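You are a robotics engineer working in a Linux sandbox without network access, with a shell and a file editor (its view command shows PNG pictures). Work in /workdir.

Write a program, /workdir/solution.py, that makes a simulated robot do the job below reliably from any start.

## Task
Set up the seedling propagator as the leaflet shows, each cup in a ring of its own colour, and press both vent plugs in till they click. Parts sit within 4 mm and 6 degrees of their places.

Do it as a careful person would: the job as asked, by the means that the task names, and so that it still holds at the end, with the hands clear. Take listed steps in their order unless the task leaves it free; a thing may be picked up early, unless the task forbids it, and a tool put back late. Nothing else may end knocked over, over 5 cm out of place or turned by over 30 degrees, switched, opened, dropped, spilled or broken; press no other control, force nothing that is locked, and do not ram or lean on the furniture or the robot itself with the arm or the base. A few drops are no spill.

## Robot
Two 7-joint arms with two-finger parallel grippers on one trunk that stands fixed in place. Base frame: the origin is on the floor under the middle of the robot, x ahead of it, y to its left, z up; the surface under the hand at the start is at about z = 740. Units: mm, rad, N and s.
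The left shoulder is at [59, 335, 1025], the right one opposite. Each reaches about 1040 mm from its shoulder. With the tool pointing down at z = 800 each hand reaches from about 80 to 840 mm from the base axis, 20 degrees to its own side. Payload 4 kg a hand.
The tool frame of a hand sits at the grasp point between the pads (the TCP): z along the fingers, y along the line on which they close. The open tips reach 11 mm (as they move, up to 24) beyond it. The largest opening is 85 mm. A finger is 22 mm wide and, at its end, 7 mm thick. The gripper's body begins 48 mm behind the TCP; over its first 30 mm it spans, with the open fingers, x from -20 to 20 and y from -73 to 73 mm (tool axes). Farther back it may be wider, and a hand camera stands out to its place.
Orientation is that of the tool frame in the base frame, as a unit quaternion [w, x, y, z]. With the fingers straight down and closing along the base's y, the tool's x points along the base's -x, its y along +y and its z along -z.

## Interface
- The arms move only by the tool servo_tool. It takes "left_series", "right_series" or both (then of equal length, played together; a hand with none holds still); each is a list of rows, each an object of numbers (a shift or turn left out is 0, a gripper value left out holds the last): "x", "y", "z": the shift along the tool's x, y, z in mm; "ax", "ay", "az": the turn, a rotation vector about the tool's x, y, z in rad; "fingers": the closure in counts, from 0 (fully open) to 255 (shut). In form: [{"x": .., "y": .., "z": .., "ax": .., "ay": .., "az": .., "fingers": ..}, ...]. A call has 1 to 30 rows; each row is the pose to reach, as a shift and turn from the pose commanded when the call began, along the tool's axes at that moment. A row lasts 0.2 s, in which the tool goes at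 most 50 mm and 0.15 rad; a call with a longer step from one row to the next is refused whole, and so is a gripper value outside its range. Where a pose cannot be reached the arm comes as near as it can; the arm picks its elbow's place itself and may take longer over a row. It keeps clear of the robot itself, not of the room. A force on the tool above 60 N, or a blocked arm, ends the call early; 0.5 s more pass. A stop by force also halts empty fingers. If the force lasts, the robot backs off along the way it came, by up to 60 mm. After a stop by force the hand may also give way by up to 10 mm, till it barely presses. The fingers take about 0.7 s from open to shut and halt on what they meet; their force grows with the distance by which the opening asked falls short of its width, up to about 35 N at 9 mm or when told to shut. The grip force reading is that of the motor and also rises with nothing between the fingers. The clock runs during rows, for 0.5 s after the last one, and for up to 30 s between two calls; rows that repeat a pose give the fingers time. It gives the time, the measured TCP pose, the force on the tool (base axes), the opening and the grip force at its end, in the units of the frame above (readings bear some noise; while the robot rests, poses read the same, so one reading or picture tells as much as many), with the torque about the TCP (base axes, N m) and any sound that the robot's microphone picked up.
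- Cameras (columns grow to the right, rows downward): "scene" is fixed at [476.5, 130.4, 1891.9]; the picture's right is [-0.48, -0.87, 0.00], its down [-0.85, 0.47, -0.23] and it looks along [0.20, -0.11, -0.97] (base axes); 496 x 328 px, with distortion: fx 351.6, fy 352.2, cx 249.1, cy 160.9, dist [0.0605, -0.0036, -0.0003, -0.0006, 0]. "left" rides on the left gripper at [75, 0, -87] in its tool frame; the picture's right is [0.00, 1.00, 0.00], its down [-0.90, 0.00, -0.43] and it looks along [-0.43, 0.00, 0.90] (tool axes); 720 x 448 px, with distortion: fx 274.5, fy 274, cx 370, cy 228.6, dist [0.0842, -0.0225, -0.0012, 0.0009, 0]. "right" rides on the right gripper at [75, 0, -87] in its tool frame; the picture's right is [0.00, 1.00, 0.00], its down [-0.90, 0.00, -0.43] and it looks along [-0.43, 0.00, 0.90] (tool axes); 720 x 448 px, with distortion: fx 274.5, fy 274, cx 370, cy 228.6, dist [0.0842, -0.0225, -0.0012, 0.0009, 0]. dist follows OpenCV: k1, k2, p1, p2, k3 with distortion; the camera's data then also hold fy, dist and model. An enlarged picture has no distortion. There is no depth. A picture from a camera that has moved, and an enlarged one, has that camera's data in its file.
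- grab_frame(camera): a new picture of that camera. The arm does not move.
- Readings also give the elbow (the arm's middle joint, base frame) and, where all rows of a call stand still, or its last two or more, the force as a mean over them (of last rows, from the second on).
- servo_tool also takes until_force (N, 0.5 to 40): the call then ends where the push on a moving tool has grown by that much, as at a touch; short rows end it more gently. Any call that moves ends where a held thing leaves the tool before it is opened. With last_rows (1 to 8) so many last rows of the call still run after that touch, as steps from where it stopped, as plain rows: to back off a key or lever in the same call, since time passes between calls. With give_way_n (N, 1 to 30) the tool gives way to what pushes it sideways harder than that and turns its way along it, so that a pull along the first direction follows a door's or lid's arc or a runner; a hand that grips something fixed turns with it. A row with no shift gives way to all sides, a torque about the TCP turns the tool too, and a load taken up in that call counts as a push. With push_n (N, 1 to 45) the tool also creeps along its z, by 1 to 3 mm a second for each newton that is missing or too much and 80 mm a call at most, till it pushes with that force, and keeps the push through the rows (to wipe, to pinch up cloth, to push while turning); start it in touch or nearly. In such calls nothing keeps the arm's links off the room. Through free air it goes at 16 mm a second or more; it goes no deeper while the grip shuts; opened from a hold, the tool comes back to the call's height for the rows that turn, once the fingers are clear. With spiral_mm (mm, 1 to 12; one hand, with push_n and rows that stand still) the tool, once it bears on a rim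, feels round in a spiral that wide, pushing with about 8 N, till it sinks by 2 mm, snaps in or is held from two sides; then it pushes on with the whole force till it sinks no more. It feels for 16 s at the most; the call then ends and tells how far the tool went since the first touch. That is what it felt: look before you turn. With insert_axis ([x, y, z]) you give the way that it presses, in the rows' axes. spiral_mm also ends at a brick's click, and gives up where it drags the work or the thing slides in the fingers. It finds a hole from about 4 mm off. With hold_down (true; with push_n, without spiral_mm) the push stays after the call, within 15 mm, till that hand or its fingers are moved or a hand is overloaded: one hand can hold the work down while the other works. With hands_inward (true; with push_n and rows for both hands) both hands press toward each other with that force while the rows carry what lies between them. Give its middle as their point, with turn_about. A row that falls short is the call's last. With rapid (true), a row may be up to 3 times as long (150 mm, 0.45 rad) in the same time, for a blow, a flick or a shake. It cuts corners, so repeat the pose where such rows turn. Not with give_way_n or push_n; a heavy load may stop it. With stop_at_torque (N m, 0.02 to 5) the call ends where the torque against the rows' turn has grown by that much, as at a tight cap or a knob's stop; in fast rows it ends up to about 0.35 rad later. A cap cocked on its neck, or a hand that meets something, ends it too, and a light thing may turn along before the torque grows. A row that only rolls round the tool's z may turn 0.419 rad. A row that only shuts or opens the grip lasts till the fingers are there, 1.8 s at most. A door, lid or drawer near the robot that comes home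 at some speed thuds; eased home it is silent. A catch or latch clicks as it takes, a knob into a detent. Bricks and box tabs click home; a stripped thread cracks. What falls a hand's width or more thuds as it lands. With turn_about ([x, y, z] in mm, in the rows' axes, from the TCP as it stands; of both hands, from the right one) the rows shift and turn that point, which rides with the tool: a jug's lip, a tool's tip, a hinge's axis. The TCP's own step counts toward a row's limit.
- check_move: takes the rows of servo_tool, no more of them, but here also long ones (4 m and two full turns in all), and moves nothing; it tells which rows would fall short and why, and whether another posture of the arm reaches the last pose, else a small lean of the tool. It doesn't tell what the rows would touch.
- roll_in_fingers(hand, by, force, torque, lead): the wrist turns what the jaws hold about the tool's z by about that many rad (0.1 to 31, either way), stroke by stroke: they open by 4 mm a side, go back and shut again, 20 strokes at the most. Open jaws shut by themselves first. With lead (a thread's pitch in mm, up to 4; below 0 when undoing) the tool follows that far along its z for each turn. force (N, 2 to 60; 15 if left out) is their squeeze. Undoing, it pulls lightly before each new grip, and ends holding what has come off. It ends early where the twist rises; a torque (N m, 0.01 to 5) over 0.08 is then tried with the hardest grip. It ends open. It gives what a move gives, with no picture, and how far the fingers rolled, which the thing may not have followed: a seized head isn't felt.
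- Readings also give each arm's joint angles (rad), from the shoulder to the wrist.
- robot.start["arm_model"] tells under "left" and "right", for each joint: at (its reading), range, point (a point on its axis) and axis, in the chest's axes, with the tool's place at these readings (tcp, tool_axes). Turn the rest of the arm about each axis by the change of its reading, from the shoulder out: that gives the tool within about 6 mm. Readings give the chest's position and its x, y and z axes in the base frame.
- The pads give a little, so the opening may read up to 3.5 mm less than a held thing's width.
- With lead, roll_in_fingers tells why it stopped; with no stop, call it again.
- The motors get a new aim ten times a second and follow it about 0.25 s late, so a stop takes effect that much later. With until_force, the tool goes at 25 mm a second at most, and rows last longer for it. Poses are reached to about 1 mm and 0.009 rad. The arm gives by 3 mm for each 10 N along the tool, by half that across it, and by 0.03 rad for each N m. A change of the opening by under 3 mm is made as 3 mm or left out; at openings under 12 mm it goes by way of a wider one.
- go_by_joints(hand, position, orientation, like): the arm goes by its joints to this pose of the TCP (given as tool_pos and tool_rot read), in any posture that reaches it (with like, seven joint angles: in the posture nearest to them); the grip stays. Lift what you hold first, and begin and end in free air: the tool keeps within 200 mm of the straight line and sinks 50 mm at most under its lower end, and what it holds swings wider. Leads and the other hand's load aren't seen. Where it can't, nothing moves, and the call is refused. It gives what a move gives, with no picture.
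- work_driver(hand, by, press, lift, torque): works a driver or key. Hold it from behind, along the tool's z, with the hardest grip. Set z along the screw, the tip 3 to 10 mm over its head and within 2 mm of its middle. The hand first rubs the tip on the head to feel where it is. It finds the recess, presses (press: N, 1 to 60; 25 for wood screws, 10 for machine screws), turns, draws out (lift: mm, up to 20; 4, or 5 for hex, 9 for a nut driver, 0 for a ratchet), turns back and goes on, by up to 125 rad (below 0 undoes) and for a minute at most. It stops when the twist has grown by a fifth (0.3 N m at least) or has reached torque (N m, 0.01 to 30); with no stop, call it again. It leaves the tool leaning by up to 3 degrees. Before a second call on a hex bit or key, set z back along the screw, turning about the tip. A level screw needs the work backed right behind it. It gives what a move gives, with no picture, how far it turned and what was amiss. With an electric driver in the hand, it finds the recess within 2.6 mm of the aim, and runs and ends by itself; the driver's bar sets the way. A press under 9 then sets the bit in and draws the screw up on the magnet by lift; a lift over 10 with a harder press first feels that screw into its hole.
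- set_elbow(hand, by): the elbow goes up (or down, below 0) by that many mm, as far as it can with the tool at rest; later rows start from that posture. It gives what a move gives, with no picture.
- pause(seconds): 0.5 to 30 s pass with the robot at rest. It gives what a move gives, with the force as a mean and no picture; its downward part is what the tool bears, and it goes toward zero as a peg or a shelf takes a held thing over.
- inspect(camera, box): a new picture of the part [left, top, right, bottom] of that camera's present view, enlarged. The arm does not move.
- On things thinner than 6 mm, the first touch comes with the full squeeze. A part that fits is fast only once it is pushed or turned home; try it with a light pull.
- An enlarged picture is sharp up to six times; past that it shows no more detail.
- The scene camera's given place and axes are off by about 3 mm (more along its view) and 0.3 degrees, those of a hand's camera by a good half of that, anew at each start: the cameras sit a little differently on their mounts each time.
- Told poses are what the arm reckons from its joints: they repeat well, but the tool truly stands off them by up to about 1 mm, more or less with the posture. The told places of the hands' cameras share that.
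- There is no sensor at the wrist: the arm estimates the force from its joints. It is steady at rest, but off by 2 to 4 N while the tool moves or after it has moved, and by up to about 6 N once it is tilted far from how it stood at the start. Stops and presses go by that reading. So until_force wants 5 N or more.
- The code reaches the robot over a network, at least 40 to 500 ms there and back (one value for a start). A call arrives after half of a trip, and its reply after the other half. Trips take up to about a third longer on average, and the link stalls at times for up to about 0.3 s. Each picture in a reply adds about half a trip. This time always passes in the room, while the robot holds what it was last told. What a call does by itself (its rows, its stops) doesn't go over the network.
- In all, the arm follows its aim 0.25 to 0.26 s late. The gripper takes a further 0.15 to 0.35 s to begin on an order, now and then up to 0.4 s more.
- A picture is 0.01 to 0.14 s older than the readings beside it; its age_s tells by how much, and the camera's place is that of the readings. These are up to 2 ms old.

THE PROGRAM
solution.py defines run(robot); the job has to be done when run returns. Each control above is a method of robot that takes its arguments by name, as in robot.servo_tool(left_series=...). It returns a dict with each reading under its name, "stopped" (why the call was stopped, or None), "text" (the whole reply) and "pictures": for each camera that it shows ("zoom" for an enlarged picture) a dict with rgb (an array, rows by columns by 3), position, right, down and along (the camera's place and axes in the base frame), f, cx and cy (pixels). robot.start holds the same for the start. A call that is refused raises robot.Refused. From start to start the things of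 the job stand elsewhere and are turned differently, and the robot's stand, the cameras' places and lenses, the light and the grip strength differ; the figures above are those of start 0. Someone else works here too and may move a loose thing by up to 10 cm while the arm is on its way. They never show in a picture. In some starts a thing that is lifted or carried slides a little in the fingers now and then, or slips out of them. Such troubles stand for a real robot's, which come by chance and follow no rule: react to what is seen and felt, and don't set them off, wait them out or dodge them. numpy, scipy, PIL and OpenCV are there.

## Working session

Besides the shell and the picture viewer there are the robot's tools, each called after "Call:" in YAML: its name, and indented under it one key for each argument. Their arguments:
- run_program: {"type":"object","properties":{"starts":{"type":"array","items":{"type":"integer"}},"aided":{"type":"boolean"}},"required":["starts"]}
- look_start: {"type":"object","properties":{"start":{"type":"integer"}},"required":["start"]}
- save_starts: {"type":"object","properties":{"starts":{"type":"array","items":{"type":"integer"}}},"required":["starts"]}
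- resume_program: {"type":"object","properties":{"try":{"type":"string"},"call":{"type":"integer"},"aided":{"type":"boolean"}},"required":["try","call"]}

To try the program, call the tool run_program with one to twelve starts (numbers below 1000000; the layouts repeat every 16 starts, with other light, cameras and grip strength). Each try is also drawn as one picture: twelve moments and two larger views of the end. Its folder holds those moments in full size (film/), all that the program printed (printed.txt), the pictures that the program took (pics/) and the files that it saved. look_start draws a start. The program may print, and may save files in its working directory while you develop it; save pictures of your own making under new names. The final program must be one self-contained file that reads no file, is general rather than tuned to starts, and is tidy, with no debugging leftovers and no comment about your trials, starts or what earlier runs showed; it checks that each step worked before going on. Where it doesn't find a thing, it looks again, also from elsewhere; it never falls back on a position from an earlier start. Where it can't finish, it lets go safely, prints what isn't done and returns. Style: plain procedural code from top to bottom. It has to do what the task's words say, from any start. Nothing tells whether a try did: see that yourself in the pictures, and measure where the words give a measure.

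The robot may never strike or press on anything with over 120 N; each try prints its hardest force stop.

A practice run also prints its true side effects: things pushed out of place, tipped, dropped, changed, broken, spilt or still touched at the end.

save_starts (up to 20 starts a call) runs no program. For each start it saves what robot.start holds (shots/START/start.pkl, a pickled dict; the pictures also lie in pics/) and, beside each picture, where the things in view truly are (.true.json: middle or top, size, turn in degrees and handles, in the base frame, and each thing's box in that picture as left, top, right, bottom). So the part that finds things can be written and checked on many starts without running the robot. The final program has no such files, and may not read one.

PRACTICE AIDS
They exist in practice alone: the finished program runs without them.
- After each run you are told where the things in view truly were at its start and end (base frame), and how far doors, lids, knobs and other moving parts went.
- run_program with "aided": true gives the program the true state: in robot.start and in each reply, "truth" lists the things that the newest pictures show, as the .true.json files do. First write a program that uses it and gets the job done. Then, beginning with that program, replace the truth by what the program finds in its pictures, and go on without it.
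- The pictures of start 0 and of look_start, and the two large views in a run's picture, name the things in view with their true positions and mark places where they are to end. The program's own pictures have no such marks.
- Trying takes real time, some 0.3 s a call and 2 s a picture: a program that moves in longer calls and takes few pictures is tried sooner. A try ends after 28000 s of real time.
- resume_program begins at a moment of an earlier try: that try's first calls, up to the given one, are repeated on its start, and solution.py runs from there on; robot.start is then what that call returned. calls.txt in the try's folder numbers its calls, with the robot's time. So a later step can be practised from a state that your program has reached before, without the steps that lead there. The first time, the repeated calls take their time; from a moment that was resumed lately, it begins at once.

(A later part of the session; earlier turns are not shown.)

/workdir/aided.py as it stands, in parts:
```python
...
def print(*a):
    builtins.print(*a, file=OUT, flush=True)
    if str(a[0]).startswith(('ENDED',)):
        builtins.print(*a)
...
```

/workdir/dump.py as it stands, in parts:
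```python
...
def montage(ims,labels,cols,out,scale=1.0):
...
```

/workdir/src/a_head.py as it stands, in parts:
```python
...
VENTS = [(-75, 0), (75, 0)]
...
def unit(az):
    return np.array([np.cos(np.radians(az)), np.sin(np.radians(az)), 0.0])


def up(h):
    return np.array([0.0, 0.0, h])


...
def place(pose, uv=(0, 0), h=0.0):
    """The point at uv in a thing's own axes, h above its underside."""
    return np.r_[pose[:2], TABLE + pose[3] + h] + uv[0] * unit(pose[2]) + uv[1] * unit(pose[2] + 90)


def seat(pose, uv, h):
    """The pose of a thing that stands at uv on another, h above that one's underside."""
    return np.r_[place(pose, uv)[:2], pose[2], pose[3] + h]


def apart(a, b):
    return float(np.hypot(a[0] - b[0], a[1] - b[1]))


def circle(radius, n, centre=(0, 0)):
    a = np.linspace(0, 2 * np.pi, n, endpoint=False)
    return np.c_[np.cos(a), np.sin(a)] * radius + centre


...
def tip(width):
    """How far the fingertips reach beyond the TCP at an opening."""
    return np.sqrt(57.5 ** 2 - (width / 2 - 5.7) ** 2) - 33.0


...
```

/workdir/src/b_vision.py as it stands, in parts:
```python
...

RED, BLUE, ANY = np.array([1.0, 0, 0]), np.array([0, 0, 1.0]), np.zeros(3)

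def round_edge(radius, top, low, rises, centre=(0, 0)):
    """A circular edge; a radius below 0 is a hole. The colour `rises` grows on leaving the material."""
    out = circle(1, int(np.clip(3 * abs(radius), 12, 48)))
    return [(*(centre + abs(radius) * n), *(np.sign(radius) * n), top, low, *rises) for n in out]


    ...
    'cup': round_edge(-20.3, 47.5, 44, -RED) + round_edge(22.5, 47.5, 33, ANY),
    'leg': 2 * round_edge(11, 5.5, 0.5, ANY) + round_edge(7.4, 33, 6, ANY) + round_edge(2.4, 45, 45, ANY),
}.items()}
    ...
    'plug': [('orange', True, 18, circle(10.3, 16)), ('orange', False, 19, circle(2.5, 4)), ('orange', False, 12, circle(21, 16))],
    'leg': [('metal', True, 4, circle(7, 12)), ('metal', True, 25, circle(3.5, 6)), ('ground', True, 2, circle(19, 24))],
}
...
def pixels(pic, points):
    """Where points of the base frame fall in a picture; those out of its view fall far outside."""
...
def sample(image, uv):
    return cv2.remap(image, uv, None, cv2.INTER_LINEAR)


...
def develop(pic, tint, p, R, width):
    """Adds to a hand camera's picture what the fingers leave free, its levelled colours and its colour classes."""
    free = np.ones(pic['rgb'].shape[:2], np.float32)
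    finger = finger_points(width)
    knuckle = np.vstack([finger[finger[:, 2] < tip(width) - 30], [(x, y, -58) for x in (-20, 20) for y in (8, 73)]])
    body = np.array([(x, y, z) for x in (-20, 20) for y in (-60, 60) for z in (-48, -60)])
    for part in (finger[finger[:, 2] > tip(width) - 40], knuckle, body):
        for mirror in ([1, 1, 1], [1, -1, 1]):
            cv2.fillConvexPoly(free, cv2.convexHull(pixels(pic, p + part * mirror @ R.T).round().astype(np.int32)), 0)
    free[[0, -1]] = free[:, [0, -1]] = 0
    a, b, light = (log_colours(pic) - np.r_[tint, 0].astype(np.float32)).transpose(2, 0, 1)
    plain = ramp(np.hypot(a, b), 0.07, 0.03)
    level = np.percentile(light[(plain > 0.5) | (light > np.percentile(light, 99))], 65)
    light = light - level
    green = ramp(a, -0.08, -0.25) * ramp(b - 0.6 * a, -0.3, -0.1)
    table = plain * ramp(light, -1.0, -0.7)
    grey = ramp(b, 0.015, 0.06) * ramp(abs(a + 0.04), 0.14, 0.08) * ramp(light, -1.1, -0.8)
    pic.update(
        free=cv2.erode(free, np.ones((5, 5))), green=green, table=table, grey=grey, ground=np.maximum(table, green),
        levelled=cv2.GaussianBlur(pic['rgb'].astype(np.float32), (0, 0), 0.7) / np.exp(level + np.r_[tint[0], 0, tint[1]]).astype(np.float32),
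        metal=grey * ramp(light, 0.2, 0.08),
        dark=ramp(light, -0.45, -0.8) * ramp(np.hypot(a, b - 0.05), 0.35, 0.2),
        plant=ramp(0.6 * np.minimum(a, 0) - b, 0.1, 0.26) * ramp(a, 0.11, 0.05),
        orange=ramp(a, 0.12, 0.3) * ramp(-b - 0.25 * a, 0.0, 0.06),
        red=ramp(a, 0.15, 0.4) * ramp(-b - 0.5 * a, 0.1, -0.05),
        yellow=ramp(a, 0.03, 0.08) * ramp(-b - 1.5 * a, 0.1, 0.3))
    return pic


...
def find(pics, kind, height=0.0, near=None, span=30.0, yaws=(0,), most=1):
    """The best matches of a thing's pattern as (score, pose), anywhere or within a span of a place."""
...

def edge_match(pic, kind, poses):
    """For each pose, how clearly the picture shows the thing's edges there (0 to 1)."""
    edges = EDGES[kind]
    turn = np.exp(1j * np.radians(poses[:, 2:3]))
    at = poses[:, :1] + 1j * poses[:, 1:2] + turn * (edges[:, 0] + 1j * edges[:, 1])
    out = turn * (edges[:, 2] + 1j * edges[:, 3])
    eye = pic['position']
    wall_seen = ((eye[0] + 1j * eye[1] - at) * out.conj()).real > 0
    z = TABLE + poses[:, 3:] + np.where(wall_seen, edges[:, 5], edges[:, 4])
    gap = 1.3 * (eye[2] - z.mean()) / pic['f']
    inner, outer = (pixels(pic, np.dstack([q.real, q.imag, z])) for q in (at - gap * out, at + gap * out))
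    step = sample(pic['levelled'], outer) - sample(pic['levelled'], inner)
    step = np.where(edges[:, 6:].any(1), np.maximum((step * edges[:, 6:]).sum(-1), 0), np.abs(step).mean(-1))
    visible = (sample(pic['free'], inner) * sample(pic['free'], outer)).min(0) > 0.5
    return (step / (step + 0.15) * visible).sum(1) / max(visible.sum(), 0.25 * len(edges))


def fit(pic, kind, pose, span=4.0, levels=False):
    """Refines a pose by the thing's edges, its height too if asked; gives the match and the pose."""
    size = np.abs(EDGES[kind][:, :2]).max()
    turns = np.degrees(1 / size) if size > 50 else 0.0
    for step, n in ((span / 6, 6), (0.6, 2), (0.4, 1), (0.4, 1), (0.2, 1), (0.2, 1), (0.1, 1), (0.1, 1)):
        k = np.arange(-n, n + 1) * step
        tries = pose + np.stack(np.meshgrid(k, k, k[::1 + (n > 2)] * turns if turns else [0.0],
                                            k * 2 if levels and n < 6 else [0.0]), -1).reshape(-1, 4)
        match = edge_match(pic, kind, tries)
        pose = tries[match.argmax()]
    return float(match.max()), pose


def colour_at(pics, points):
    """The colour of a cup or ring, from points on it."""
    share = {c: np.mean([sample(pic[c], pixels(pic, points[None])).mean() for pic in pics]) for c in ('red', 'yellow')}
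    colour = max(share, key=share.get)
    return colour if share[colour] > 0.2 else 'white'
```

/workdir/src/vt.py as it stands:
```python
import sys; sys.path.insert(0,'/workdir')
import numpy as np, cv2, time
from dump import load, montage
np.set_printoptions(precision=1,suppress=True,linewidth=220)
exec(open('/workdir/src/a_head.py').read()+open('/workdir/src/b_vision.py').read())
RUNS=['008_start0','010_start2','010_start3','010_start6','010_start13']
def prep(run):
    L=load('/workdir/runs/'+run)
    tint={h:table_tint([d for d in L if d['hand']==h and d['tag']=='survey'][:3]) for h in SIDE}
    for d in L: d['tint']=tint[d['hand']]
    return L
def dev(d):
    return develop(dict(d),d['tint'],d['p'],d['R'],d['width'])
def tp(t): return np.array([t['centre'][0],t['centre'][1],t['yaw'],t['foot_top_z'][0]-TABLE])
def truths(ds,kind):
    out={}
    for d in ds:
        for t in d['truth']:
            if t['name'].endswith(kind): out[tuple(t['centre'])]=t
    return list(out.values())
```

View /workdir/pics/m0.png

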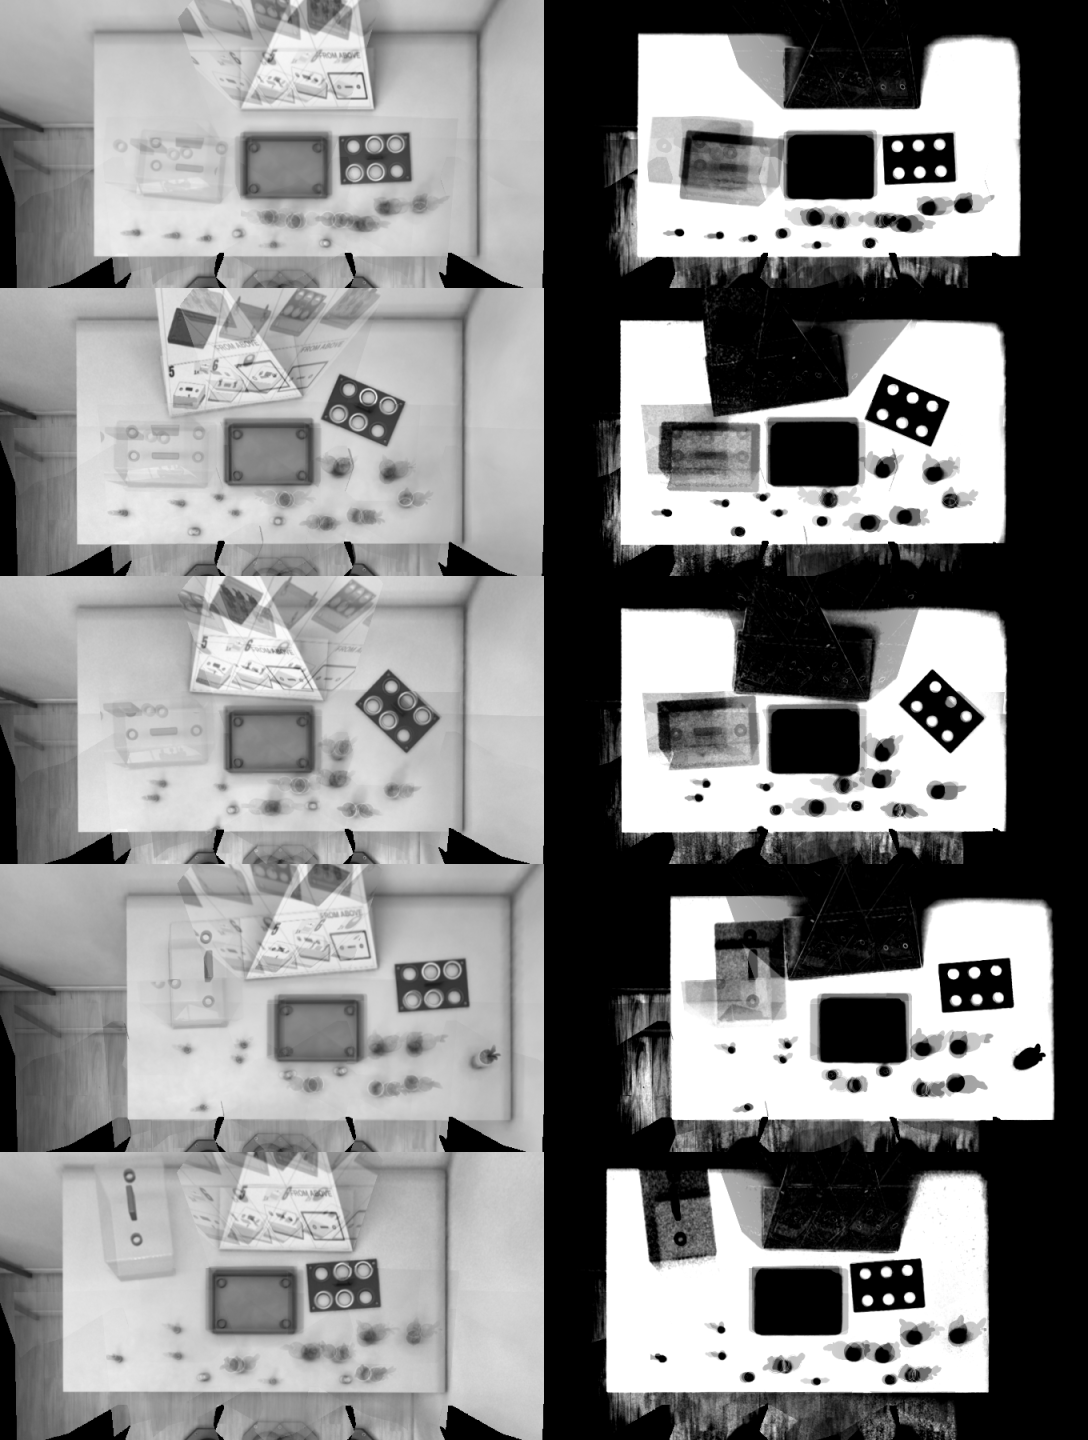

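```bash
cd /workdir; python3 - <<'E'
s=open('src/b_vision.py').read()
i=s.index('def colour_at')
s=s[:i]+'''def colour_at(pics, points):
    """The colour of a cup or ring, from points on it."""
    shares = {colour: sum(sample(pic[colour] * pic['free'], pixels(pic, points[None])).sum() for pic in pics)
              for colour in ('red', 'yellow', 'free')}
    colour = max(('red', 'yellow'), key=shares.get)
    return colour if shares[colour] > 0.1 * shares['free'] else 'white'


def cup_colour(pics, pose):
    return colour_at(pics, np.array([place(pose, uv, h) for r, h in ((22, 46), (22, 38), (15, 25)) for uv in circle(r, 16)]))

'''
s=s.replace("""    knuckle = np.vstack([finger[finger[:, 2] < tip(width) - 30], [(x, y, -58) for x in (-20, 20) for y in (8, 73)]])""","""    finger = (finger - [0, width / 2, 0]) * [1, 0.7, 1] + [0, width / 2, 0]
    knuckle = np.vstack([finger[finger[:, 2] < tip(width) - 30], [(x, y, -58) for x in (-20, 20) for y in (8, 60)]])""")
open('src/b_vision.py','w').write(s)
E
cat > src/t4.py <<'E'
exec(open('/workdir/src/vt.py').read())
kinds=sys.argv[1].split(',')
for run in RUNS[1:]:
    L=prep(run); print(run)
    for i,d in enumerate(L):
        w=d['tag'].split()
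        if len(w)<2 or w[1] not in kinds or w[0] not in('look','at','over','after','near'): continue
        kind=w[1]; pic=dev(d); T=truths([d],kind)
        if not T: continue
        t=min(T,key=lambda t:np.linalg.norm(np.array(t['centre'])-d['p']-(0 if w[0] not in('look','after') else 30*unit(d['az'])-up(110))))
        p0=tp(t); big=kind in('deck','dome')
        s,p=find([pic],kind,p0[3],p0,25,yaws=p0[2]+np.arange(-6,7,2) if big else (0,))[0]
        m,q=fit(pic,kind,p,levels=big)
        txt='%s %s find %.2f %s fit %.2f %s'%(w[0],d['hand'][0],s,(p-p0)[:2],m,(q-p0)[[0,1,2,3] if big else [0,1]])
        if w[0] in('over','near') and not big:
            tk={'leg':'base','cup':'deck','plug':'dome'}[kind]; tt=tp(truths([d],tk)[0])
            if kind=='plug': tt=min([seat(tt,uv,0) for uv in VENTS],key=lambda v:apart(v,p0)); tk='vent'
            m2,q2=fit(pic,tk,tt+[1.5,-1,0,0]); txt+=' target %.2f %s'%(m2,(q2-tt)[:3])
        if w[0]=='after' and big:
            tt=tp(truths([d],'base')[0]); m2,q2=fit(pic,'base',tt+[1.5,-1,0,0],levels=True); txt+=' base %.2f %s'%(m2,(q2-tt))
        print('  ',i,kind,txt)
E
python3 src/t4.py leg
```

```text
010_start2
   6 leg look l find 1.00 [-2.5  0. ] fit 0.32 [-2.1  2.1]
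   7 leg at l find 1.00 [-5.   2.5] fit 0.35 [-1.3  2.4]
   8 leg over l find 0.62 [5. 5.] fit 0.21 [2.3 6.4] target 0.47 [-0.3  2.7  0.1]
   9 leg after l find 0.68 [-5.  0.] fit 0.69 [-0.6  2.1]
   10 leg look r find 1.00 [ 0.  -2.5] fit 0.33 [ 0.4 -5.7]
   11 leg at r find 1.00 [ 0. -5.] fit 0.27 [ 2.  -2.2]
   12 leg over r find 0.47 [ 5. -5.] fit 0.30 [ 0.8 -3.4] target 0.42 [ 1.7 -2.4 -0.3]
   13 leg after r find 0.68 [ 0. -5.] fit 0.64 [ 2.1 -2.3]
   14 leg look l find 1.00 [-2.5  2.5] fit 0.32 [-3.9 -0.1]
   15 leg at l find 1.00 [-2.5  2.5] fit 0.37 [-0.5  2. ]
   16 leg over l find 0.62 [5. 5.] fit 0.23 [2.4 6.8] target 0.60 [-0.3  3.   0. ]
   17 leg after l find 0.78 [2.5 0. ] fit 0.71 [-0.5  2.5]
   18 leg look l find 1.00 [2.5 0. ] fit 0.31 [-0.9  2.6]
   19 leg at l find 1.00 [-2.5  2.5] fit 0.37 [-0.3  1.9]
   20 leg over l find 0.63 [5.  2.5] fit 0.23 [4.4 0.1] target 0.28 [0.2 3.  0.1]
   21 leg after l find 0.77 [2.5 0. ] fit 0.69 [0.7 2.6]
010_start3
   6 leg look l find 1.00 [0. 0.] fit 0.30 [1.3 0.7]
   7 leg at l find 1.00 [0.  2.5] fit 0.31 [1.2 0.5]
   8 leg over l find 0.63 [7.5 0. ] fit 0.22 [10.9 -2.4] target 0.45 [2.4 0.7 0.4]
   9 leg after l find 0.76 [ 0.  -2.5] fit 0.61 [2.3 1.2]
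   10 leg look r find 1.00 [0. 0.] fit 0.29 [ 2.1 -4.7]
   11 leg at r find 1.00 [0.  2.5] fit 0.26 [2.4 0. ]
   12 leg over r find 0.55 [5. 0.] fit 0.21 [10.   1.7] target 0.39 [ 2.2 -1.8 -0.1]
   13 leg after r find 0.77 [-2.5 -2.5] fit 0.60 [ 2.8 -2.1]
   14 leg look l find 1.00 [0. 0.] fit 0.30 [0.4 0.6]
   15 leg at l find 1.00 [-2.5  0. ] fit 0.31 [0.5 0.8]
   16 leg over l find 0.66 [7.5 0. ] fit 0.26 [ 9.6 -3. ] target 0.59 [2.4 1.3 0.4]
   17 leg after l find 0.91 [ 5.  -2.5] fit 0.64 [1.8 0.9]
   18 leg look l find 0.96 [5.  2.5] fit 0.35 [1.8 0.6]
   19 leg at l find 0.80 [ 2.5 -2.5] fit 0.31 [0.6 0.8]
   20 leg over l find 0.61 [ 5.  -2.5] fit 0.21 [ 7.1 -4.8] target 0.48 [1.7 1.1 0.3]
   21 leg after l find 0.69 [ 5.  -2.5] fit 0.67 [2.6 0.4]
010_start6
   6 leg look l find 1.00 [ 2.5 -2.5] fit 0.36 [ 2.1 -2. ]
   7 leg at l find 1.00 [ 0. -5.] fit 0.35 [ 2.6 -2. ]
   8 leg over l find 0.53 [ 5.  -2.5] fit 0.24 [ 8.8 -6.5] target 0.48 [ 1.  -3.1  0.1]
   9 leg after l find 0.65 [ 5. -5.] fit 0.65 [ 0.9 -3.1]
   10 leg look r find 1.00 [-2.5 -2.5] fit 0.26 [-1.3  0.2]
   11 leg at r find 1.00 [-2.5 -2.5] fit 0.32 [-0.7  0.3]
   12 leg over r find 0.42 [5. 0.] fit 0.18 [9.4 1.3] target 0.60 [-0.2  0.1 -0. ]
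   13 leg after r find 0.66 [-2.5 -2.5] fit 0.58 [0.2 0.4]
   14 leg look l find 1.00 [ 0.  -2.5] fit 0.35 [ 1.8 -1.8]
   15 leg at l find 1.00 [ 0. -5.] fit 0.29 [ 2.1 -1.9]
   16 leg over l find 0.62 [ 5. -5.] fit 0.49 [ 1.7 -2.6] target 0.63 [ 1.7 -2.7  0.2]
   17 leg after l find 0.91 [0. 0.] fit 0.66 [ 1.1 -3. ]
   18 leg look r find 1.00 [-2.5  0. ] fit 0.29 [-0.1 -4.3]
   19 leg at r find 1.00 [-2.5 -2.5] fit 0.22 [-0.  1.]
   20 leg over r find 0.58 [5.  2.5] fit 0.25 [9.3 2.1] target 0.51 [-0.4  0.   0.1]
   21 leg after r find 0.76 [-2.5 -2.5] fit 0.62 [0.4 0.7]
010_start13
   6 leg look l find 1.00 [-2.5  0. ] fit 0.30 [-0.3  0.1]
   7 leg at l find 1.00 [ 0.  -2.5] fit 0.29 [0.8 0.4]
   8 leg over l find 0.47 [5. 0.] fit 0.40 [1.1 0.3] target 0.47 [ 0.2 -0.4  0. ]
   9 leg after l find 0.71 [5.  2.5] fit 0.64 [ 2.1 -0.5]
   10 leg look r find 1.00 [-2.5  2.5] fit 0.32 [-2.  -0.1]
   11 leg at r find 1.00 [-2.5  0. ] fit 0.27 [-0.8  1.1]
   12 leg over r find 0.35 [0.  7.5] fit 0.31 [ 3.9 10.3] target 0.45 [-1.7  0.3 -0. ]
   13 leg after r find 0.79 [ 2.5 -2.5] fit 0.62 [-0.6  0.6]
   14 leg look l find 1.00 [0. 0.] fit 0.33 [0.9 0.1]
   15 leg at l find 1.00 [ 0.  -2.5] fit 0.30 [ 1.1 -0.1]
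   16 leg over l find 0.53 [7.5 0. ] fit 0.26 [ 8.9 -2.4] target 0.54 [ 1.8 -0.5  0.1]
   17 leg after l find 0.91 [ 5.  -2.5] fit 0.64 [ 1.2 -0.3]
   18 leg look l find 1.00 [0. 0.] fit 0.28 [1.2 0. ]
   19 leg at l find 1.00 [ 0.  -2.5] fit 0.28 [1.7 0.5]
   20 leg over l find 0.60 [ 7.5 -2.5] fit 0.20 [12.  -6.1] target 0.24 [1.1 0.2 0. ]
   21 leg after l find 0.82 [ 5.  -2.5] fit 0.65 [ 1.6 -0.7]
```

```bash
cd /workdir; cat > src/t5.py <<'E'
exec(open('/workdir/src/vt.py').read())
ims=[];lab=[]
for run in RUNS[1:]:
    L=prep(run)
    for i in (6,7,8,10,11,12):
        d=L[i]; t=min(truths([d],'leg'),key=lambda t:np.linalg.norm(np.array(t['centre'])-d['p']-(0 if i not in(6,10) else 30*unit(d['az'])-up(110))))
        c=place(tp(t),(0,0),6); g=np.linspace(22,-22,240)
        P=c+g[:,None,None]*unit(d['az'])+g[None,:,None]*unit(d['az']+90)
        ims.append(sample(d['rgb'],pixels(d,P))); lab.append(d['tag'])
montage(ims,lab,6,'pics/m0.png')
E
python3 src/t5.py
```

```text
(no output)
```

View /workdir/pics/m0.png

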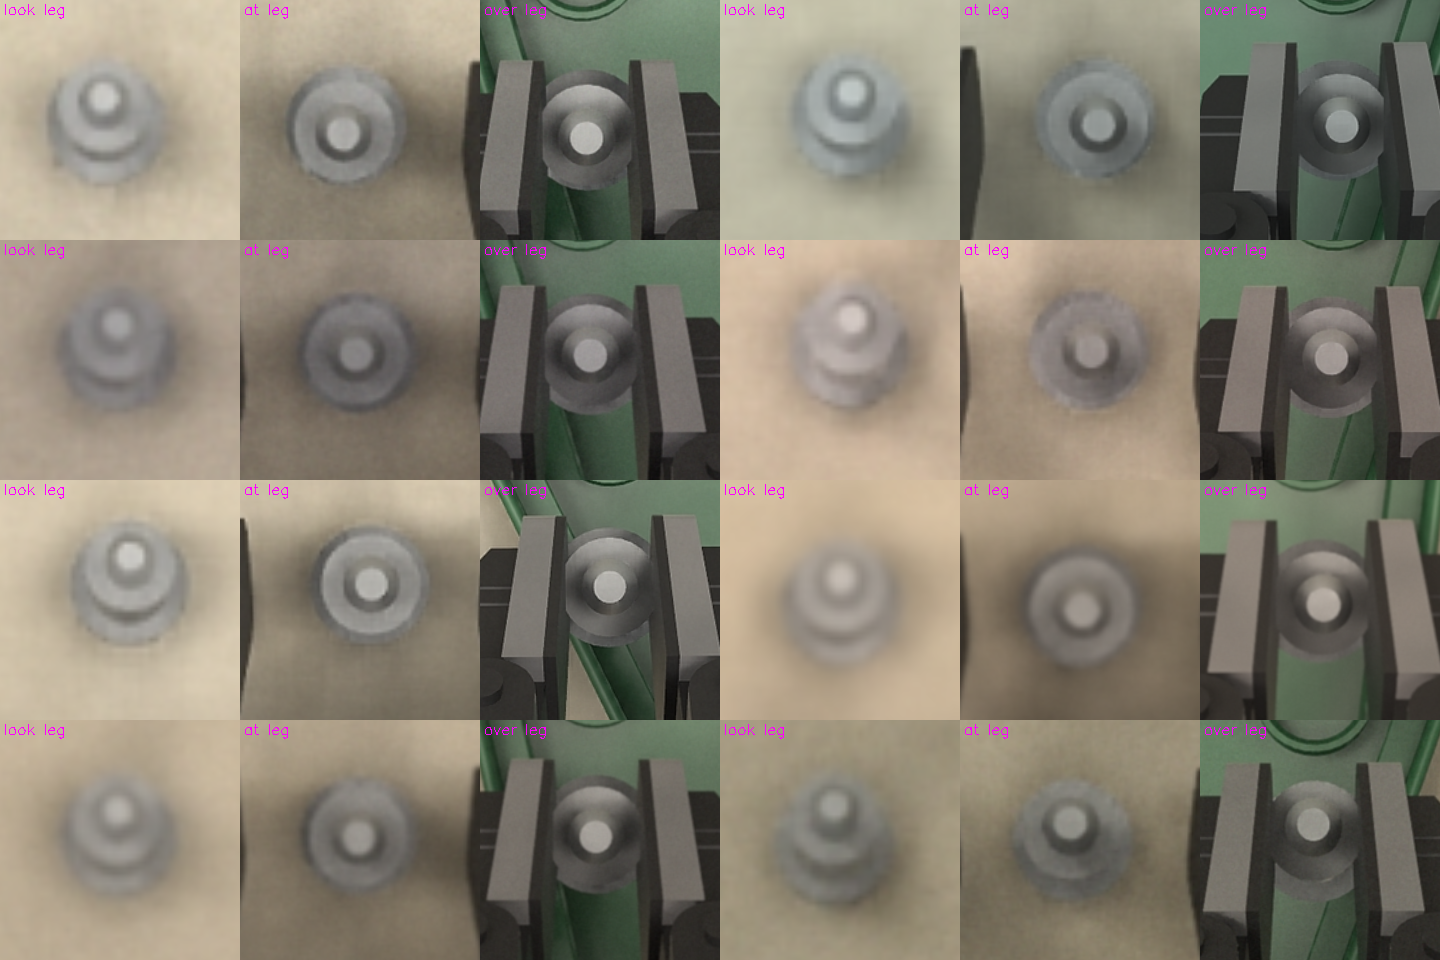

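```bash
cd /workdir; python3 - <<'E'
s=open('src/b_vision.py').read()
s=s.replace("RED, BLUE, ANY = np.array([1.0, 0, 0]), np.array([0, 0, 1.0]), np.zeros(3)","RED, GREEN, BLUE = np.eye(3)\nANY = np.zeros(3)")
s=s.replace("""    'leg': 2 * round_edge(11, 5.5, 0.5, ANY) + round_edge(7.4, 33, 6, ANY) + round_edge(2.4, 45, 45, ANY),""",
"""    'leg': round_edge(11, 5.5, 0.5, 4 * (GREEN - BLUE)) + round_edge(7.4, 33, 6, ANY) + 3 * round_edge(2.3, 45, 45, -GREEN),
    'flange': round_edge(11, 5.5, 0.5, 4 * (GREEN - BLUE)),""")
s=s.replace("""[('metal', True, 4, circle(7, 12)), ('metal', True, 25, circle(3.5, 6)), ('ground', True, 2, circle(19, 24))]""","""[('metal', True, 4, circle(8.5, 16)), ('metal', True, 25, circle(3.5, 6)),
            ('ground', True, 2, np.vstack([circle(r, 24) for r in (15, 21)]))]""")
open('src/b_vision.py','w').write(s)
s=open('src/t4.py').read()
s=s.replace("m,q=fit(pic,kind,p,levels=big)","m,q=fit(pic,kind,p0+[1,-1,0,0] if w[0]=='over' else p,6,levels=big)")
s=s.replace("        if w[0] in('over','near') and not big:","        if w[0]=='over' and kind=='leg': m3,q3=fit(pic,'flange',q,1.5); txt+=' flange %.2f %s'%(m3,(q3-p0)[:2])\n        if w[0] in('over','near') and not big:")
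open('src/t4.py','w').write(s)
E
python3 src/t4.py leg | grep -v after; python3 src/t4.py plug
```

```text
010_start2
   6 leg look l find 1.00 [0.  2.5] fit 0.52 [-1.3  2.3]
   7 leg at l find 1.00 [0.  2.5] fit 0.54 [-1.6  2.1]
   8 leg over l find 0.37 [0. 5.] fit 0.18 [-5.3 -6.4] flange 0.18 [-2.6 -4.6] target 0.47 [-0.3  2.7  0.1]
   10 leg look r find 1.00 [2.5 0. ] fit 0.53 [ 1.6 -1.4]
   11 leg at r find 1.00 [ 2.5 -2.5] fit 0.52 [ 2.  -2.2]
   12 leg over r find 0.30 [ 7.5 -5. ] fit 0.11 [-3.2 -7.6] flange 0.18 [-0.2 -5.8] target 0.42 [ 1.7 -2.4 -0.3]
   14 leg look l find 1.00 [0.  2.5] fit 0.51 [-0.6  2.8]
   15 leg at l find 1.00 [-2.5  2.5] fit 0.57 [-0.9  2.3]
   16 leg over l find 0.42 [2.5 2.5] fit 0.18 [-6.  -5.8] flange 0.15 [-5.4 -5.8] target 0.60 [-0.3  3.   0. ]
   18 leg look l find 1.00 [2.5 2.5] fit 0.53 [0.  2.5]
   19 leg at l find 1.00 [0.  2.5] fit 0.59 [-0.5  2.1]
   20 leg over l find 0.44 [2.5 2.5] fit 0.17 [-5.  -5.5] flange 0.20 [-2.7 -4. ] target 0.28 [0.2 3.  0.1]
010_start3
   6 leg look l find 1.00 [2.5 0. ] fit 0.47 [1.5 0.5]
   7 leg at l find 1.00 [2.5 0. ] fit 0.49 [1.2 0.5]
   8 leg over l find 0.46 [ 2.5 -2.5] fit 0.58 [1.5 1.4] flange 0.61 [1.5 1.5] target 0.45 [2.4 0.7 0.4]
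   10 leg look r find 1.00 [5. 0.] fit 0.49 [2.8 0. ]
   11 leg at r find 1.00 [5. 0.] fit 0.45 [2.3 0. ]
   12 leg over r find 0.39 [ 7.5 -5. ] fit 0.56 [ 1.  -1.5] flange 0.58 [ 1.  -1.7] target 0.39 [ 2.2 -1.8 -0.1]
   14 leg look l find 1.00 [2.5 0. ] fit 0.47 [0.9 0.7]
   15 leg at l find 1.00 [0. 0.] fit 0.50 [0.6 0.6]
   16 leg over l find 0.45 [ 2.5 -5. ] fit 0.17 [-4.3 -7.5] flange 0.18 [-3.4 -6.5] target 0.59 [2.4 1.3 0.4]
   18 leg look l find 0.94 [2.5 0. ] fit 0.48 [1.7 0.8]
   19 leg at l find 0.76 [ 2.5 -2.5] fit 0.45 [0.9 0.8]
   20 leg over l find 0.39 [7.5 5. ] fit 0.18 [-4.4 -6.3] flange 0.20 [-6.4 -4.2] target 0.48 [1.7 1.1 0.3]
010_start6
   6 leg look l find 1.00 [ 2.5 -2.5] fit 0.54 [ 2.5 -1.9]
   7 leg at l find 1.00 [ 0.  -2.5] fit 0.56 [ 2.5 -2. ]
   8 leg over l find 0.39 [5. 0.] fit 0.14 [-6.5 -5.8] flange 0.17 [-7.1 -5. ] target 0.48 [ 1.  -3.1  0.1]
   10 leg look r find 1.00 [0. 0.] fit 0.47 [-0.9 -0.2]
   11 leg at r find 1.00 [-2.5  0. ] fit 0.51 [-1.  -0.1]
   12 leg over r find 0.36 [ 2.5 -5. ] fit 0.48 [0.  0.1] flange 0.45 [-0.2  0.1] target 0.60 [-0.2  0.1 -0. ]
   14 leg look l find 1.00 [ 2.5 -2.5] fit 0.52 [ 2.5 -2.1]
   15 leg at l find 1.00 [ 0.  -2.5] fit 0.51 [ 2.1 -2. ]
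   16 leg over l find 0.40 [ 2.5 -7.5] fit 0.16 [-5.6 -7.4] flange 0.17 [-4.5 -8.5] target 0.63 [ 1.7 -2.7  0.2]
   18 leg look r find 1.00 [0.  2.5] fit 0.45 [-0.7  0.9]
   19 leg at r find 1.00 [0. 0.] fit 0.42 [-0.5  0.9]
   20 leg over r find 0.45 [-2.5  0. ] fit 0.52 [-0.3  0.5] flange 0.50 [-0.   0.6] target 0.51 [-0.4  0.   0.1]
010_start13
   6 leg look l find 1.00 [0. 0.] fit 0.47 [0.4 0.3]
   7 leg at l find 1.00 [0. 0.] fit 0.50 [0.7 0.3]
   8 leg over l find 0.36 [2.5 5. ] fit 0.57 [1.1 0.4] flange 0.55 [1.1 0.4] target 0.47 [ 0.2 -0.4  0. ]
   10 leg look r find 0.99 [0.  2.5] fit 0.50 [-1.3  0.5]
   11 leg at r find 1.00 [0. 0.] fit 0.54 [-0.8  1.1]
   12 leg over r find 0.33 [2.5 2.5] fit 0.14 [-5.2 -6.4] flange 0.12 [-4.8 -6.4] target 0.45 [-1.7  0.3 -0. ]
   14 leg look l find 1.00 [2.5 0. ] fit 0.46 [1.  0.2]
   15 leg at l find 1.00 [0. 0.] fit 0.51 [ 1.1 -0.2]
   16 leg over l find 0.42 [2.5 0. ] fit 0.53 [ 0.8 -0.4] flange 0.46 [1.1 0.2] target 0.54 [ 1.8 -0.5  0.1]
   18 leg look l find 1.00 [2.5 0. ] fit 0.46 [1.7 0.2]
   19 leg at l find 1.00 [0. 0.] fit 0.49 [1.7 0.3]
   20 leg over l find 0.56 [ 0. -5.] fit 0.17 [-4.5 -8.5] flange 0.17 [-1.5 -7.8] target 0.24 [1.1 0.2 0. ]
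010_start2
   56 plug look l find 1.00 [0.  2.5] fit 0.71 [-0.4  2.2]
   57 plug at l find 1.00 [0.  2.5] fit 0.69 [-0.8  2.4]
   58 plug over l find 0.46 [-2.5  2.5] fit 0.68 [-1.4  2.3] target 0.59 [-0.2  2.8  0. ]
   59 plug after l find 1.00 [0.  2.5] fit 0.67 [-0.2  2.9]
   61 plug look r find 0.99 [ 2.5 -2.5] fit 0.72 [ 1.8 -1.5]
   62 plug at r find 0.95 [ 2.5 -2.5] fit 0.69 [ 1.7 -2.2]
   63 plug over r find 0.67 [ 2.5 -2.5] fit 0.66 [ 1.9 -3.4] target 0.63 [ 2.5 -2.6  0. ]
   64 plug after r find 1.00 [ 0.  -2.5] fit 0.70 [ 1.9 -2.3]
010_start3
   56 plug look l find 1.00 [2.5 0. ] fit 0.70 [ 1.7 -0.1]
   57 plug at l find 0.91 [0. 0.] fit 0.66 [1.  0.1]
   58 plug over l find 0.64 [2.5 2.5] fit 0.70 [1.4 0.8] target 0.61 [1.4 0.6 0. ]
   59 plug after l find 1.00 [2.5 0. ] fit 0.65 [1.6 1.2]
   61 plug look r find 1.00 [2.5 0. ] fit 0.70 [ 2.8 -0.5]
   62 plug at r find 1.00 [2.5 0. ] fit 0.69 [ 2.  -0.7]
   63 plug over r find 0.76 [ 2.5 -2.5] fit 0.70 [ 1.2 -1.5] target 0.63 [ 2. -2.  0.]
   64 plug after r find 0.83 [ 2.5 -2.5] fit 0.64 [ 2.2 -1.3]
010_start6
   61 plug look r find 0.99 [-2.5  0. ] fit 0.63 [-1.3  0.8]
   62 plug at r find 0.73 [-2.5  0. ] fit 0.59 [-1.6  0.8]
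   63 plug over r find 0.61 [-2.5  0. ] fit 0.64 [-1.1  0.2] target 0.22 [ 0.6 -2.6  0. ]
   64 plug after r find 0.99 [2.5 0. ] fit 0.35 [ 4.5 -0.5]
   66 plug look l find 1.00 [ 2.5 -2.5] fit 0.69 [ 2.3 -3.1]
   67 plug at l find 1.00 [ 0.  -2.5] fit 0.61 [ 1.5 -3. ]
   68 plug over l find 0.83 [ 0. -5.] fit 0.63 [ 2.2 -3.5] target 0.15 [ 4.2 -2.1  0. ]
   69 plug after l find 0.75 [ 5. -5.] fit 0.31 [ 4.  -5.3]
010_start13
   61 plug look l find 0.97 [0. 0.] fit 0.69 [ 1.5 -1.7]
   62 plug at l find 0.99 [ 2.5 -2.5] fit 0.62 [ 1.6 -1.6]
   63 plug over l find 0.57 [0. 0.] fit 0.57 [ 1.3 -0.5] target 0.49 [-0.7 -0.7  0. ]
   64 plug after l find 1.00 [0. 0.] fit 0.68 [ 1.1 -0.2]
   66 plug look r find 1.00 [-2.5  0. ] fit 0.70 [-1.3  0.1]
   67 plug at r find 0.89 [0. 0.] fit 0.67 [-1.2  0.2]
   68 plug over r find 0.51 [0. 0.] fit 0.65 [-1.   0.2] target 0.46 [-2.9  0.2  0. ]
   69 plug after r find 1.00 [-2.5  0. ] fit 0.71 [-1.9  0.4]
```

```bash
cd /workdir; python3 - <<'E'
s=open('src/b_vision.py').read()
s=s.replace("def edge_match(pic, kind, poses):","def edge_match(pic, kind, poses, blur):")
s=s.replace("gap = 1.3 * (eye[2] - z.mean()) / pic['f']","gap = max(1.3 * (eye[2] - z.mean()) / pic['f'], blur)")
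s=s.replace("""    visible = (sample(pic['free'], inner) * sample(pic['free'], outer)).min(0) > 0.5
    return (step / (step + 0.15) * visible).sum(1) / max(visible.sum(), 0.25 * len(edges))""","""    visible = sample(pic['free'], inner) * sample(pic['free'], outer)
    return (step / (step + 0.15) * visible).sum(1) / max(visible.sum(1).max(), 0.25 * len(edges))""")
s=s.replace("match = edge_match(pic, kind, tries)","match = edge_match(pic, kind, tries, 0.7 * step)")
open('src/b_vision.py','w').write(s)
E
python3 src/t4.py leg | grep over; python3 src/t4.py deck,dome
```

```text
   8 leg over l find 0.37 [0. 5.] fit 0.56 [-1.3  2.8] flange 0.51 [-1.1  3. ] target 0.47 [-0.3  2.7  0.1]
   12 leg over r find 0.30 [ 7.5 -5. ] fit 0.49 [ 0.8 -3.1] flange 0.37 [ 0.8 -3. ] target 0.43 [ 1.3 -2.7 -0.1]
   16 leg over l find 0.42 [2.5 2.5] fit 0.56 [-0.7  2.8] flange 0.45 [-0.3  3.3] target 0.63 [-0.3  3.1  0. ]
   20 leg over l find 0.44 [2.5 2.5] fit 0.55 [0.2 2.6] flange 0.51 [0.2 2.6] target 0.28 [0.2 3.  0.1]
   8 leg over l find 0.46 [ 2.5 -2.5] fit 0.57 [1.5 1.4] flange 0.61 [1.5 1.5] target 0.46 [2.4 0.7 0.3]
   12 leg over r find 0.39 [ 7.5 -5. ] fit 0.55 [ 1.  -1.5] flange 0.58 [ 1.  -1.7] target 0.40 [ 2.  -1.9 -0. ]
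   16 leg over l find 0.45 [ 2.5 -5. ] fit 0.54 [0.9 0.7] flange 0.52 [1.  0.7] target 0.58 [2.3 1.3 0.3]
   20 leg over l find 0.39 [7.5 5. ] fit 0.48 [1.5 1.2] flange 0.32 [2.  1.1] target 0.48 [1.7 1.1 0.2]
   8 leg over l find 0.39 [5. 0.] fit 0.58 [ 1.4 -2.3] flange 0.54 [ 1.4 -2.4] target 0.48 [ 0.8 -3.   0.1]
   12 leg over r find 0.36 [ 2.5 -5. ] fit 0.47 [0.  0.1] flange 0.42 [-0.2  0. ] target 0.61 [-0.2  0.1  0. ]
   16 leg over l find 0.40 [ 2.5 -7.5] fit 0.54 [ 1.6 -2.6] flange 0.46 [ 1.9 -2.7] target 0.63 [ 1.8 -2.6  0.4]
   20 leg over r find 0.45 [-2.5  0. ] fit 0.51 [-0.3  0.6] flange 0.50 [-0.   0.6] target 0.51 [-0.3 -0.   0. ]
   8 leg over l find 0.36 [2.5 5. ] fit 0.56 [1.1 0.4] flange 0.53 [1.1 0.7] target 0.47 [ 0.2 -0.4  0. ]
   12 leg over r find 0.33 [2.5 2.5] fit 0.56 [-0.7  0.8] flange 0.59 [-0.6  0.6] target 0.45 [-1.7  0.3 -0. ]
   16 leg over l find 0.42 [2.5 0. ] fit 0.53 [ 0.8 -0.4] flange 0.43 [1.2 0.6] target 0.54 [ 1.8 -0.5  0.1]
   20 leg over l find 0.56 [ 0. -5.] fit 0.56 [ 1.8 -0.4] flange 0.52 [ 1.8 -0.4] target 0.24 [ 2.  -0.2 -0.4]
010_start2
   22 deck look r find 0.93 [ 0.  -2.5] fit 0.80 [ 0.5 -2.5  0.1  0.8]
   23 deck at r find 0.90 [ 0.  -2.5] fit 0.77 [-0.3 -2.6  0.2  0.8]
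   24 deck over r find 0.83 [ 2.5 -2.5] fit 0.78 [ 1.  -3.  -0.1  1. ]
   25 deck near r find 0.86 [ 0.  -2.5] fit 0.78 [ 0.2 -3.  -0.1  1.4]
   26 deck after r find 0.83 [ 2.5 -2.5] fit 0.80 [ 1.9 -2.5 -0.1  0.8] base 0.72 [ 1.8 -2.2 -0.1 -0.4]
   51 dome look l find 0.99 [0.  2.5] fit 0.75 [-0.6  3.2 -0.1  1.2]
   52 dome at l find 0.96 [0.  2.5] fit 0.64 [-0.9  2.7 -0.1  1.4]
   53 dome over l find 0.92 [0.  2.5] fit 0.63 [-2.1  2.2 -0.3  2. ]
   54 dome near l find 0.93 [0.  2.5] fit 0.61 [-1.7  2.1 -0.1  2.8]
   55 dome after l find 1.00 [0.  2.5] fit 0.62 [-0.8  2.6 -0.1  1.4] base 0.50 [ 0.5  2.6  0.4 -1. ]
010_start3
   22 deck look r find 0.96 [ 2.5 -2.5] fit 0.78 [ 1.4 -3.1  0.4  2.2]
   23 deck at r find 0.96 [ 0.  -2.5] fit 0.77 [ 0.7 -2.4  0.4  1.6]
   24 deck over r find 0.89 [ 2.5 -2.5] fit 0.78 [ 1.9 -1.8  0.4  2.4]
   25 deck near r find 0.89 [ 2.5 -2.5] fit 0.78 [ 1.9 -1.5  0.4  3. ]
   26 deck after r find 0.86 [ 5.  -2.5] fit 0.80 [ 2.9 -2.6 -0.2  1.4] base 0.70 [ 2.5 -2.4 -0.2 -0.2]
   51 dome look l find 0.94 [2.5 2.5] fit 0.74 [1.1 1.4 0.5 1.6]
   52 dome at l find 0.99 [0.  2.5] fit 0.66 [0.5 1.2 0.4 1.6]
   53 dome over l find 0.98 [2.5 2.5] fit 0.65 [1.5 0.7 0.7 2.4]
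   54 dome near l find 0.96 [2.5 2.5] fit 0.62 [1.  0.6 0.7 2.2]
   55 dome after l find 0.99 [2.5 0. ] fit 0.61 [2.2 0.5 0.7 1.6] base 0.45 [ 3.5 -0.   0.5 -0.6]
010_start6
   22 deck look r find 0.86 [0. 0.] fit 0.75 [-0.5 -0.2 -0.4  3.4]
   23 deck at r find 0.80 [0. 0.] fit 0.74 [-0.8 -0.7 -0.6  4. ]
   24 deck over r find 0.80 [0. 0.] fit 0.74 [-1.   0.7  0.4  4.2]
   25 deck near r find 0.80 [0. 0.] fit 0.73 [-0.6  0.6  0.4  3.4]
   26 deck after r find 0.85 [0.  2.5] fit 0.76 [-1.1  1.1 -0.2  2. ] base 0.68 [-1.5  0.8  0.1 -0.2]
   51 dome look l find 1.00 [ 2.5 -2.5] fit 0.75 [ 2.8 -2.   0.2 -0.2]
   52 dome at l find 0.69 [0. 0.] fit 0.66 [-0.1 -2.1  0.1  3.6]
   53 dome over l find 0.60 [ 5.  -2.5] fit 0.68 [ 0.4 -2.8  0.6  0.4]
   54 dome near l find 0.60 [ 5.  -2.5] fit 0.68 [ 0.5 -2.8  0.6  0.6]
   55 dome after l find 0.96 [ 2.5 -2.5] fit 0.73 [ 1.5 -2.5  0.3 -0.2] base 0.53 [ 3.4 -6.9  0.  -2.4]
   56 dome look r find 1.00 [-2.5  0. ] fit 0.71 [-1.7  0.   0.1  2.2]
   57 dome at r find 0.87 [0. 0.] fit 0.71 [-1.5 -0.6  0.   2.8]
   58 dome over r find 1.00 [-2.5  0. ] fit 0.69 [-2.5  0.5 -0.2  2.4]
   59 dome near r find 0.77 [2.5 0. ] fit 0.44 [ 1.8 -1.4 -0.6  4.4]
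   60 dome after r find 0.66 [0. 5.] fit 0.33 [-3.4  5.  -5.8  4. ] base 0.46 [-1.   1.9  0.1 -2.6]
010_start13
   22 deck look r find 0.82 [0. 0.] fit 0.79 [-0.8  1.4 -0.5 -0.6]
   23 deck at r find 0.83 [0.  2.5] fit 0.78 [-0.7  1.5 -0.6 -0.4]
   24 deck over r find 0.91 [0. 0.] fit 0.77 [-1.2  0.6 -0.6  0.2]
   25 deck near r find 0.88 [0.  2.5] fit 0.77 [-0.9  1.3 -0.6  0.8]
   26 deck after r find 0.89 [-2.5  0. ] fit 0.79 [-1.1  1.  -0.4 -0.8] base 0.71 [-0.1  0.8  0.  -2.4]
   51 dome look l find 0.99 [2.5 0. ] fit 0.71 [ 2.9  0.5  0.5 -1.2]
   52 dome at l find 0.69 [0. 0.] fit 0.58 [-0.8 -0.1  0.5  1.8]
   53 dome over l find 0.69 [-2.5  2.5] fit 0.58 [ 0.9  2.4 -0.1 -1.6]
   54 dome near l find 0.68 [-2.5  2.5] fit 0.59 [ 0.9  2.3 -0.1 -1.4]
   55 dome after l find 0.94 [0. 0.] fit 0.70 [ 1.3  2.1  0.1 -1.4] base 0.00 [-5.1 -7.6 -2.9 -5.2]
   56 dome look l find 1.00 [2.5 0. ] fit 0.73 [ 2.8 -0.9  0.1 -2.2]
   57 dome at l find 1.00 [ 2.5 -2.5] fit 0.71 [ 2.3 -1.2  0.1 -1.6]
   58 dome over l find 1.00 [2.5 0. ] fit 0.68 [ 2.3  0.5 -0.1 -1.6]
   59 dome near l find 1.00 [2.5 0. ] fit 0.65 [ 1.7  0.3 -0.2 -1.6]
   60 dome after l find 0.99 [0. 0.] fit 0.55 [-0.7  0.   0.1  3.4] base 0.53 [ 1.9  0.4  0.2 -3.6]
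```

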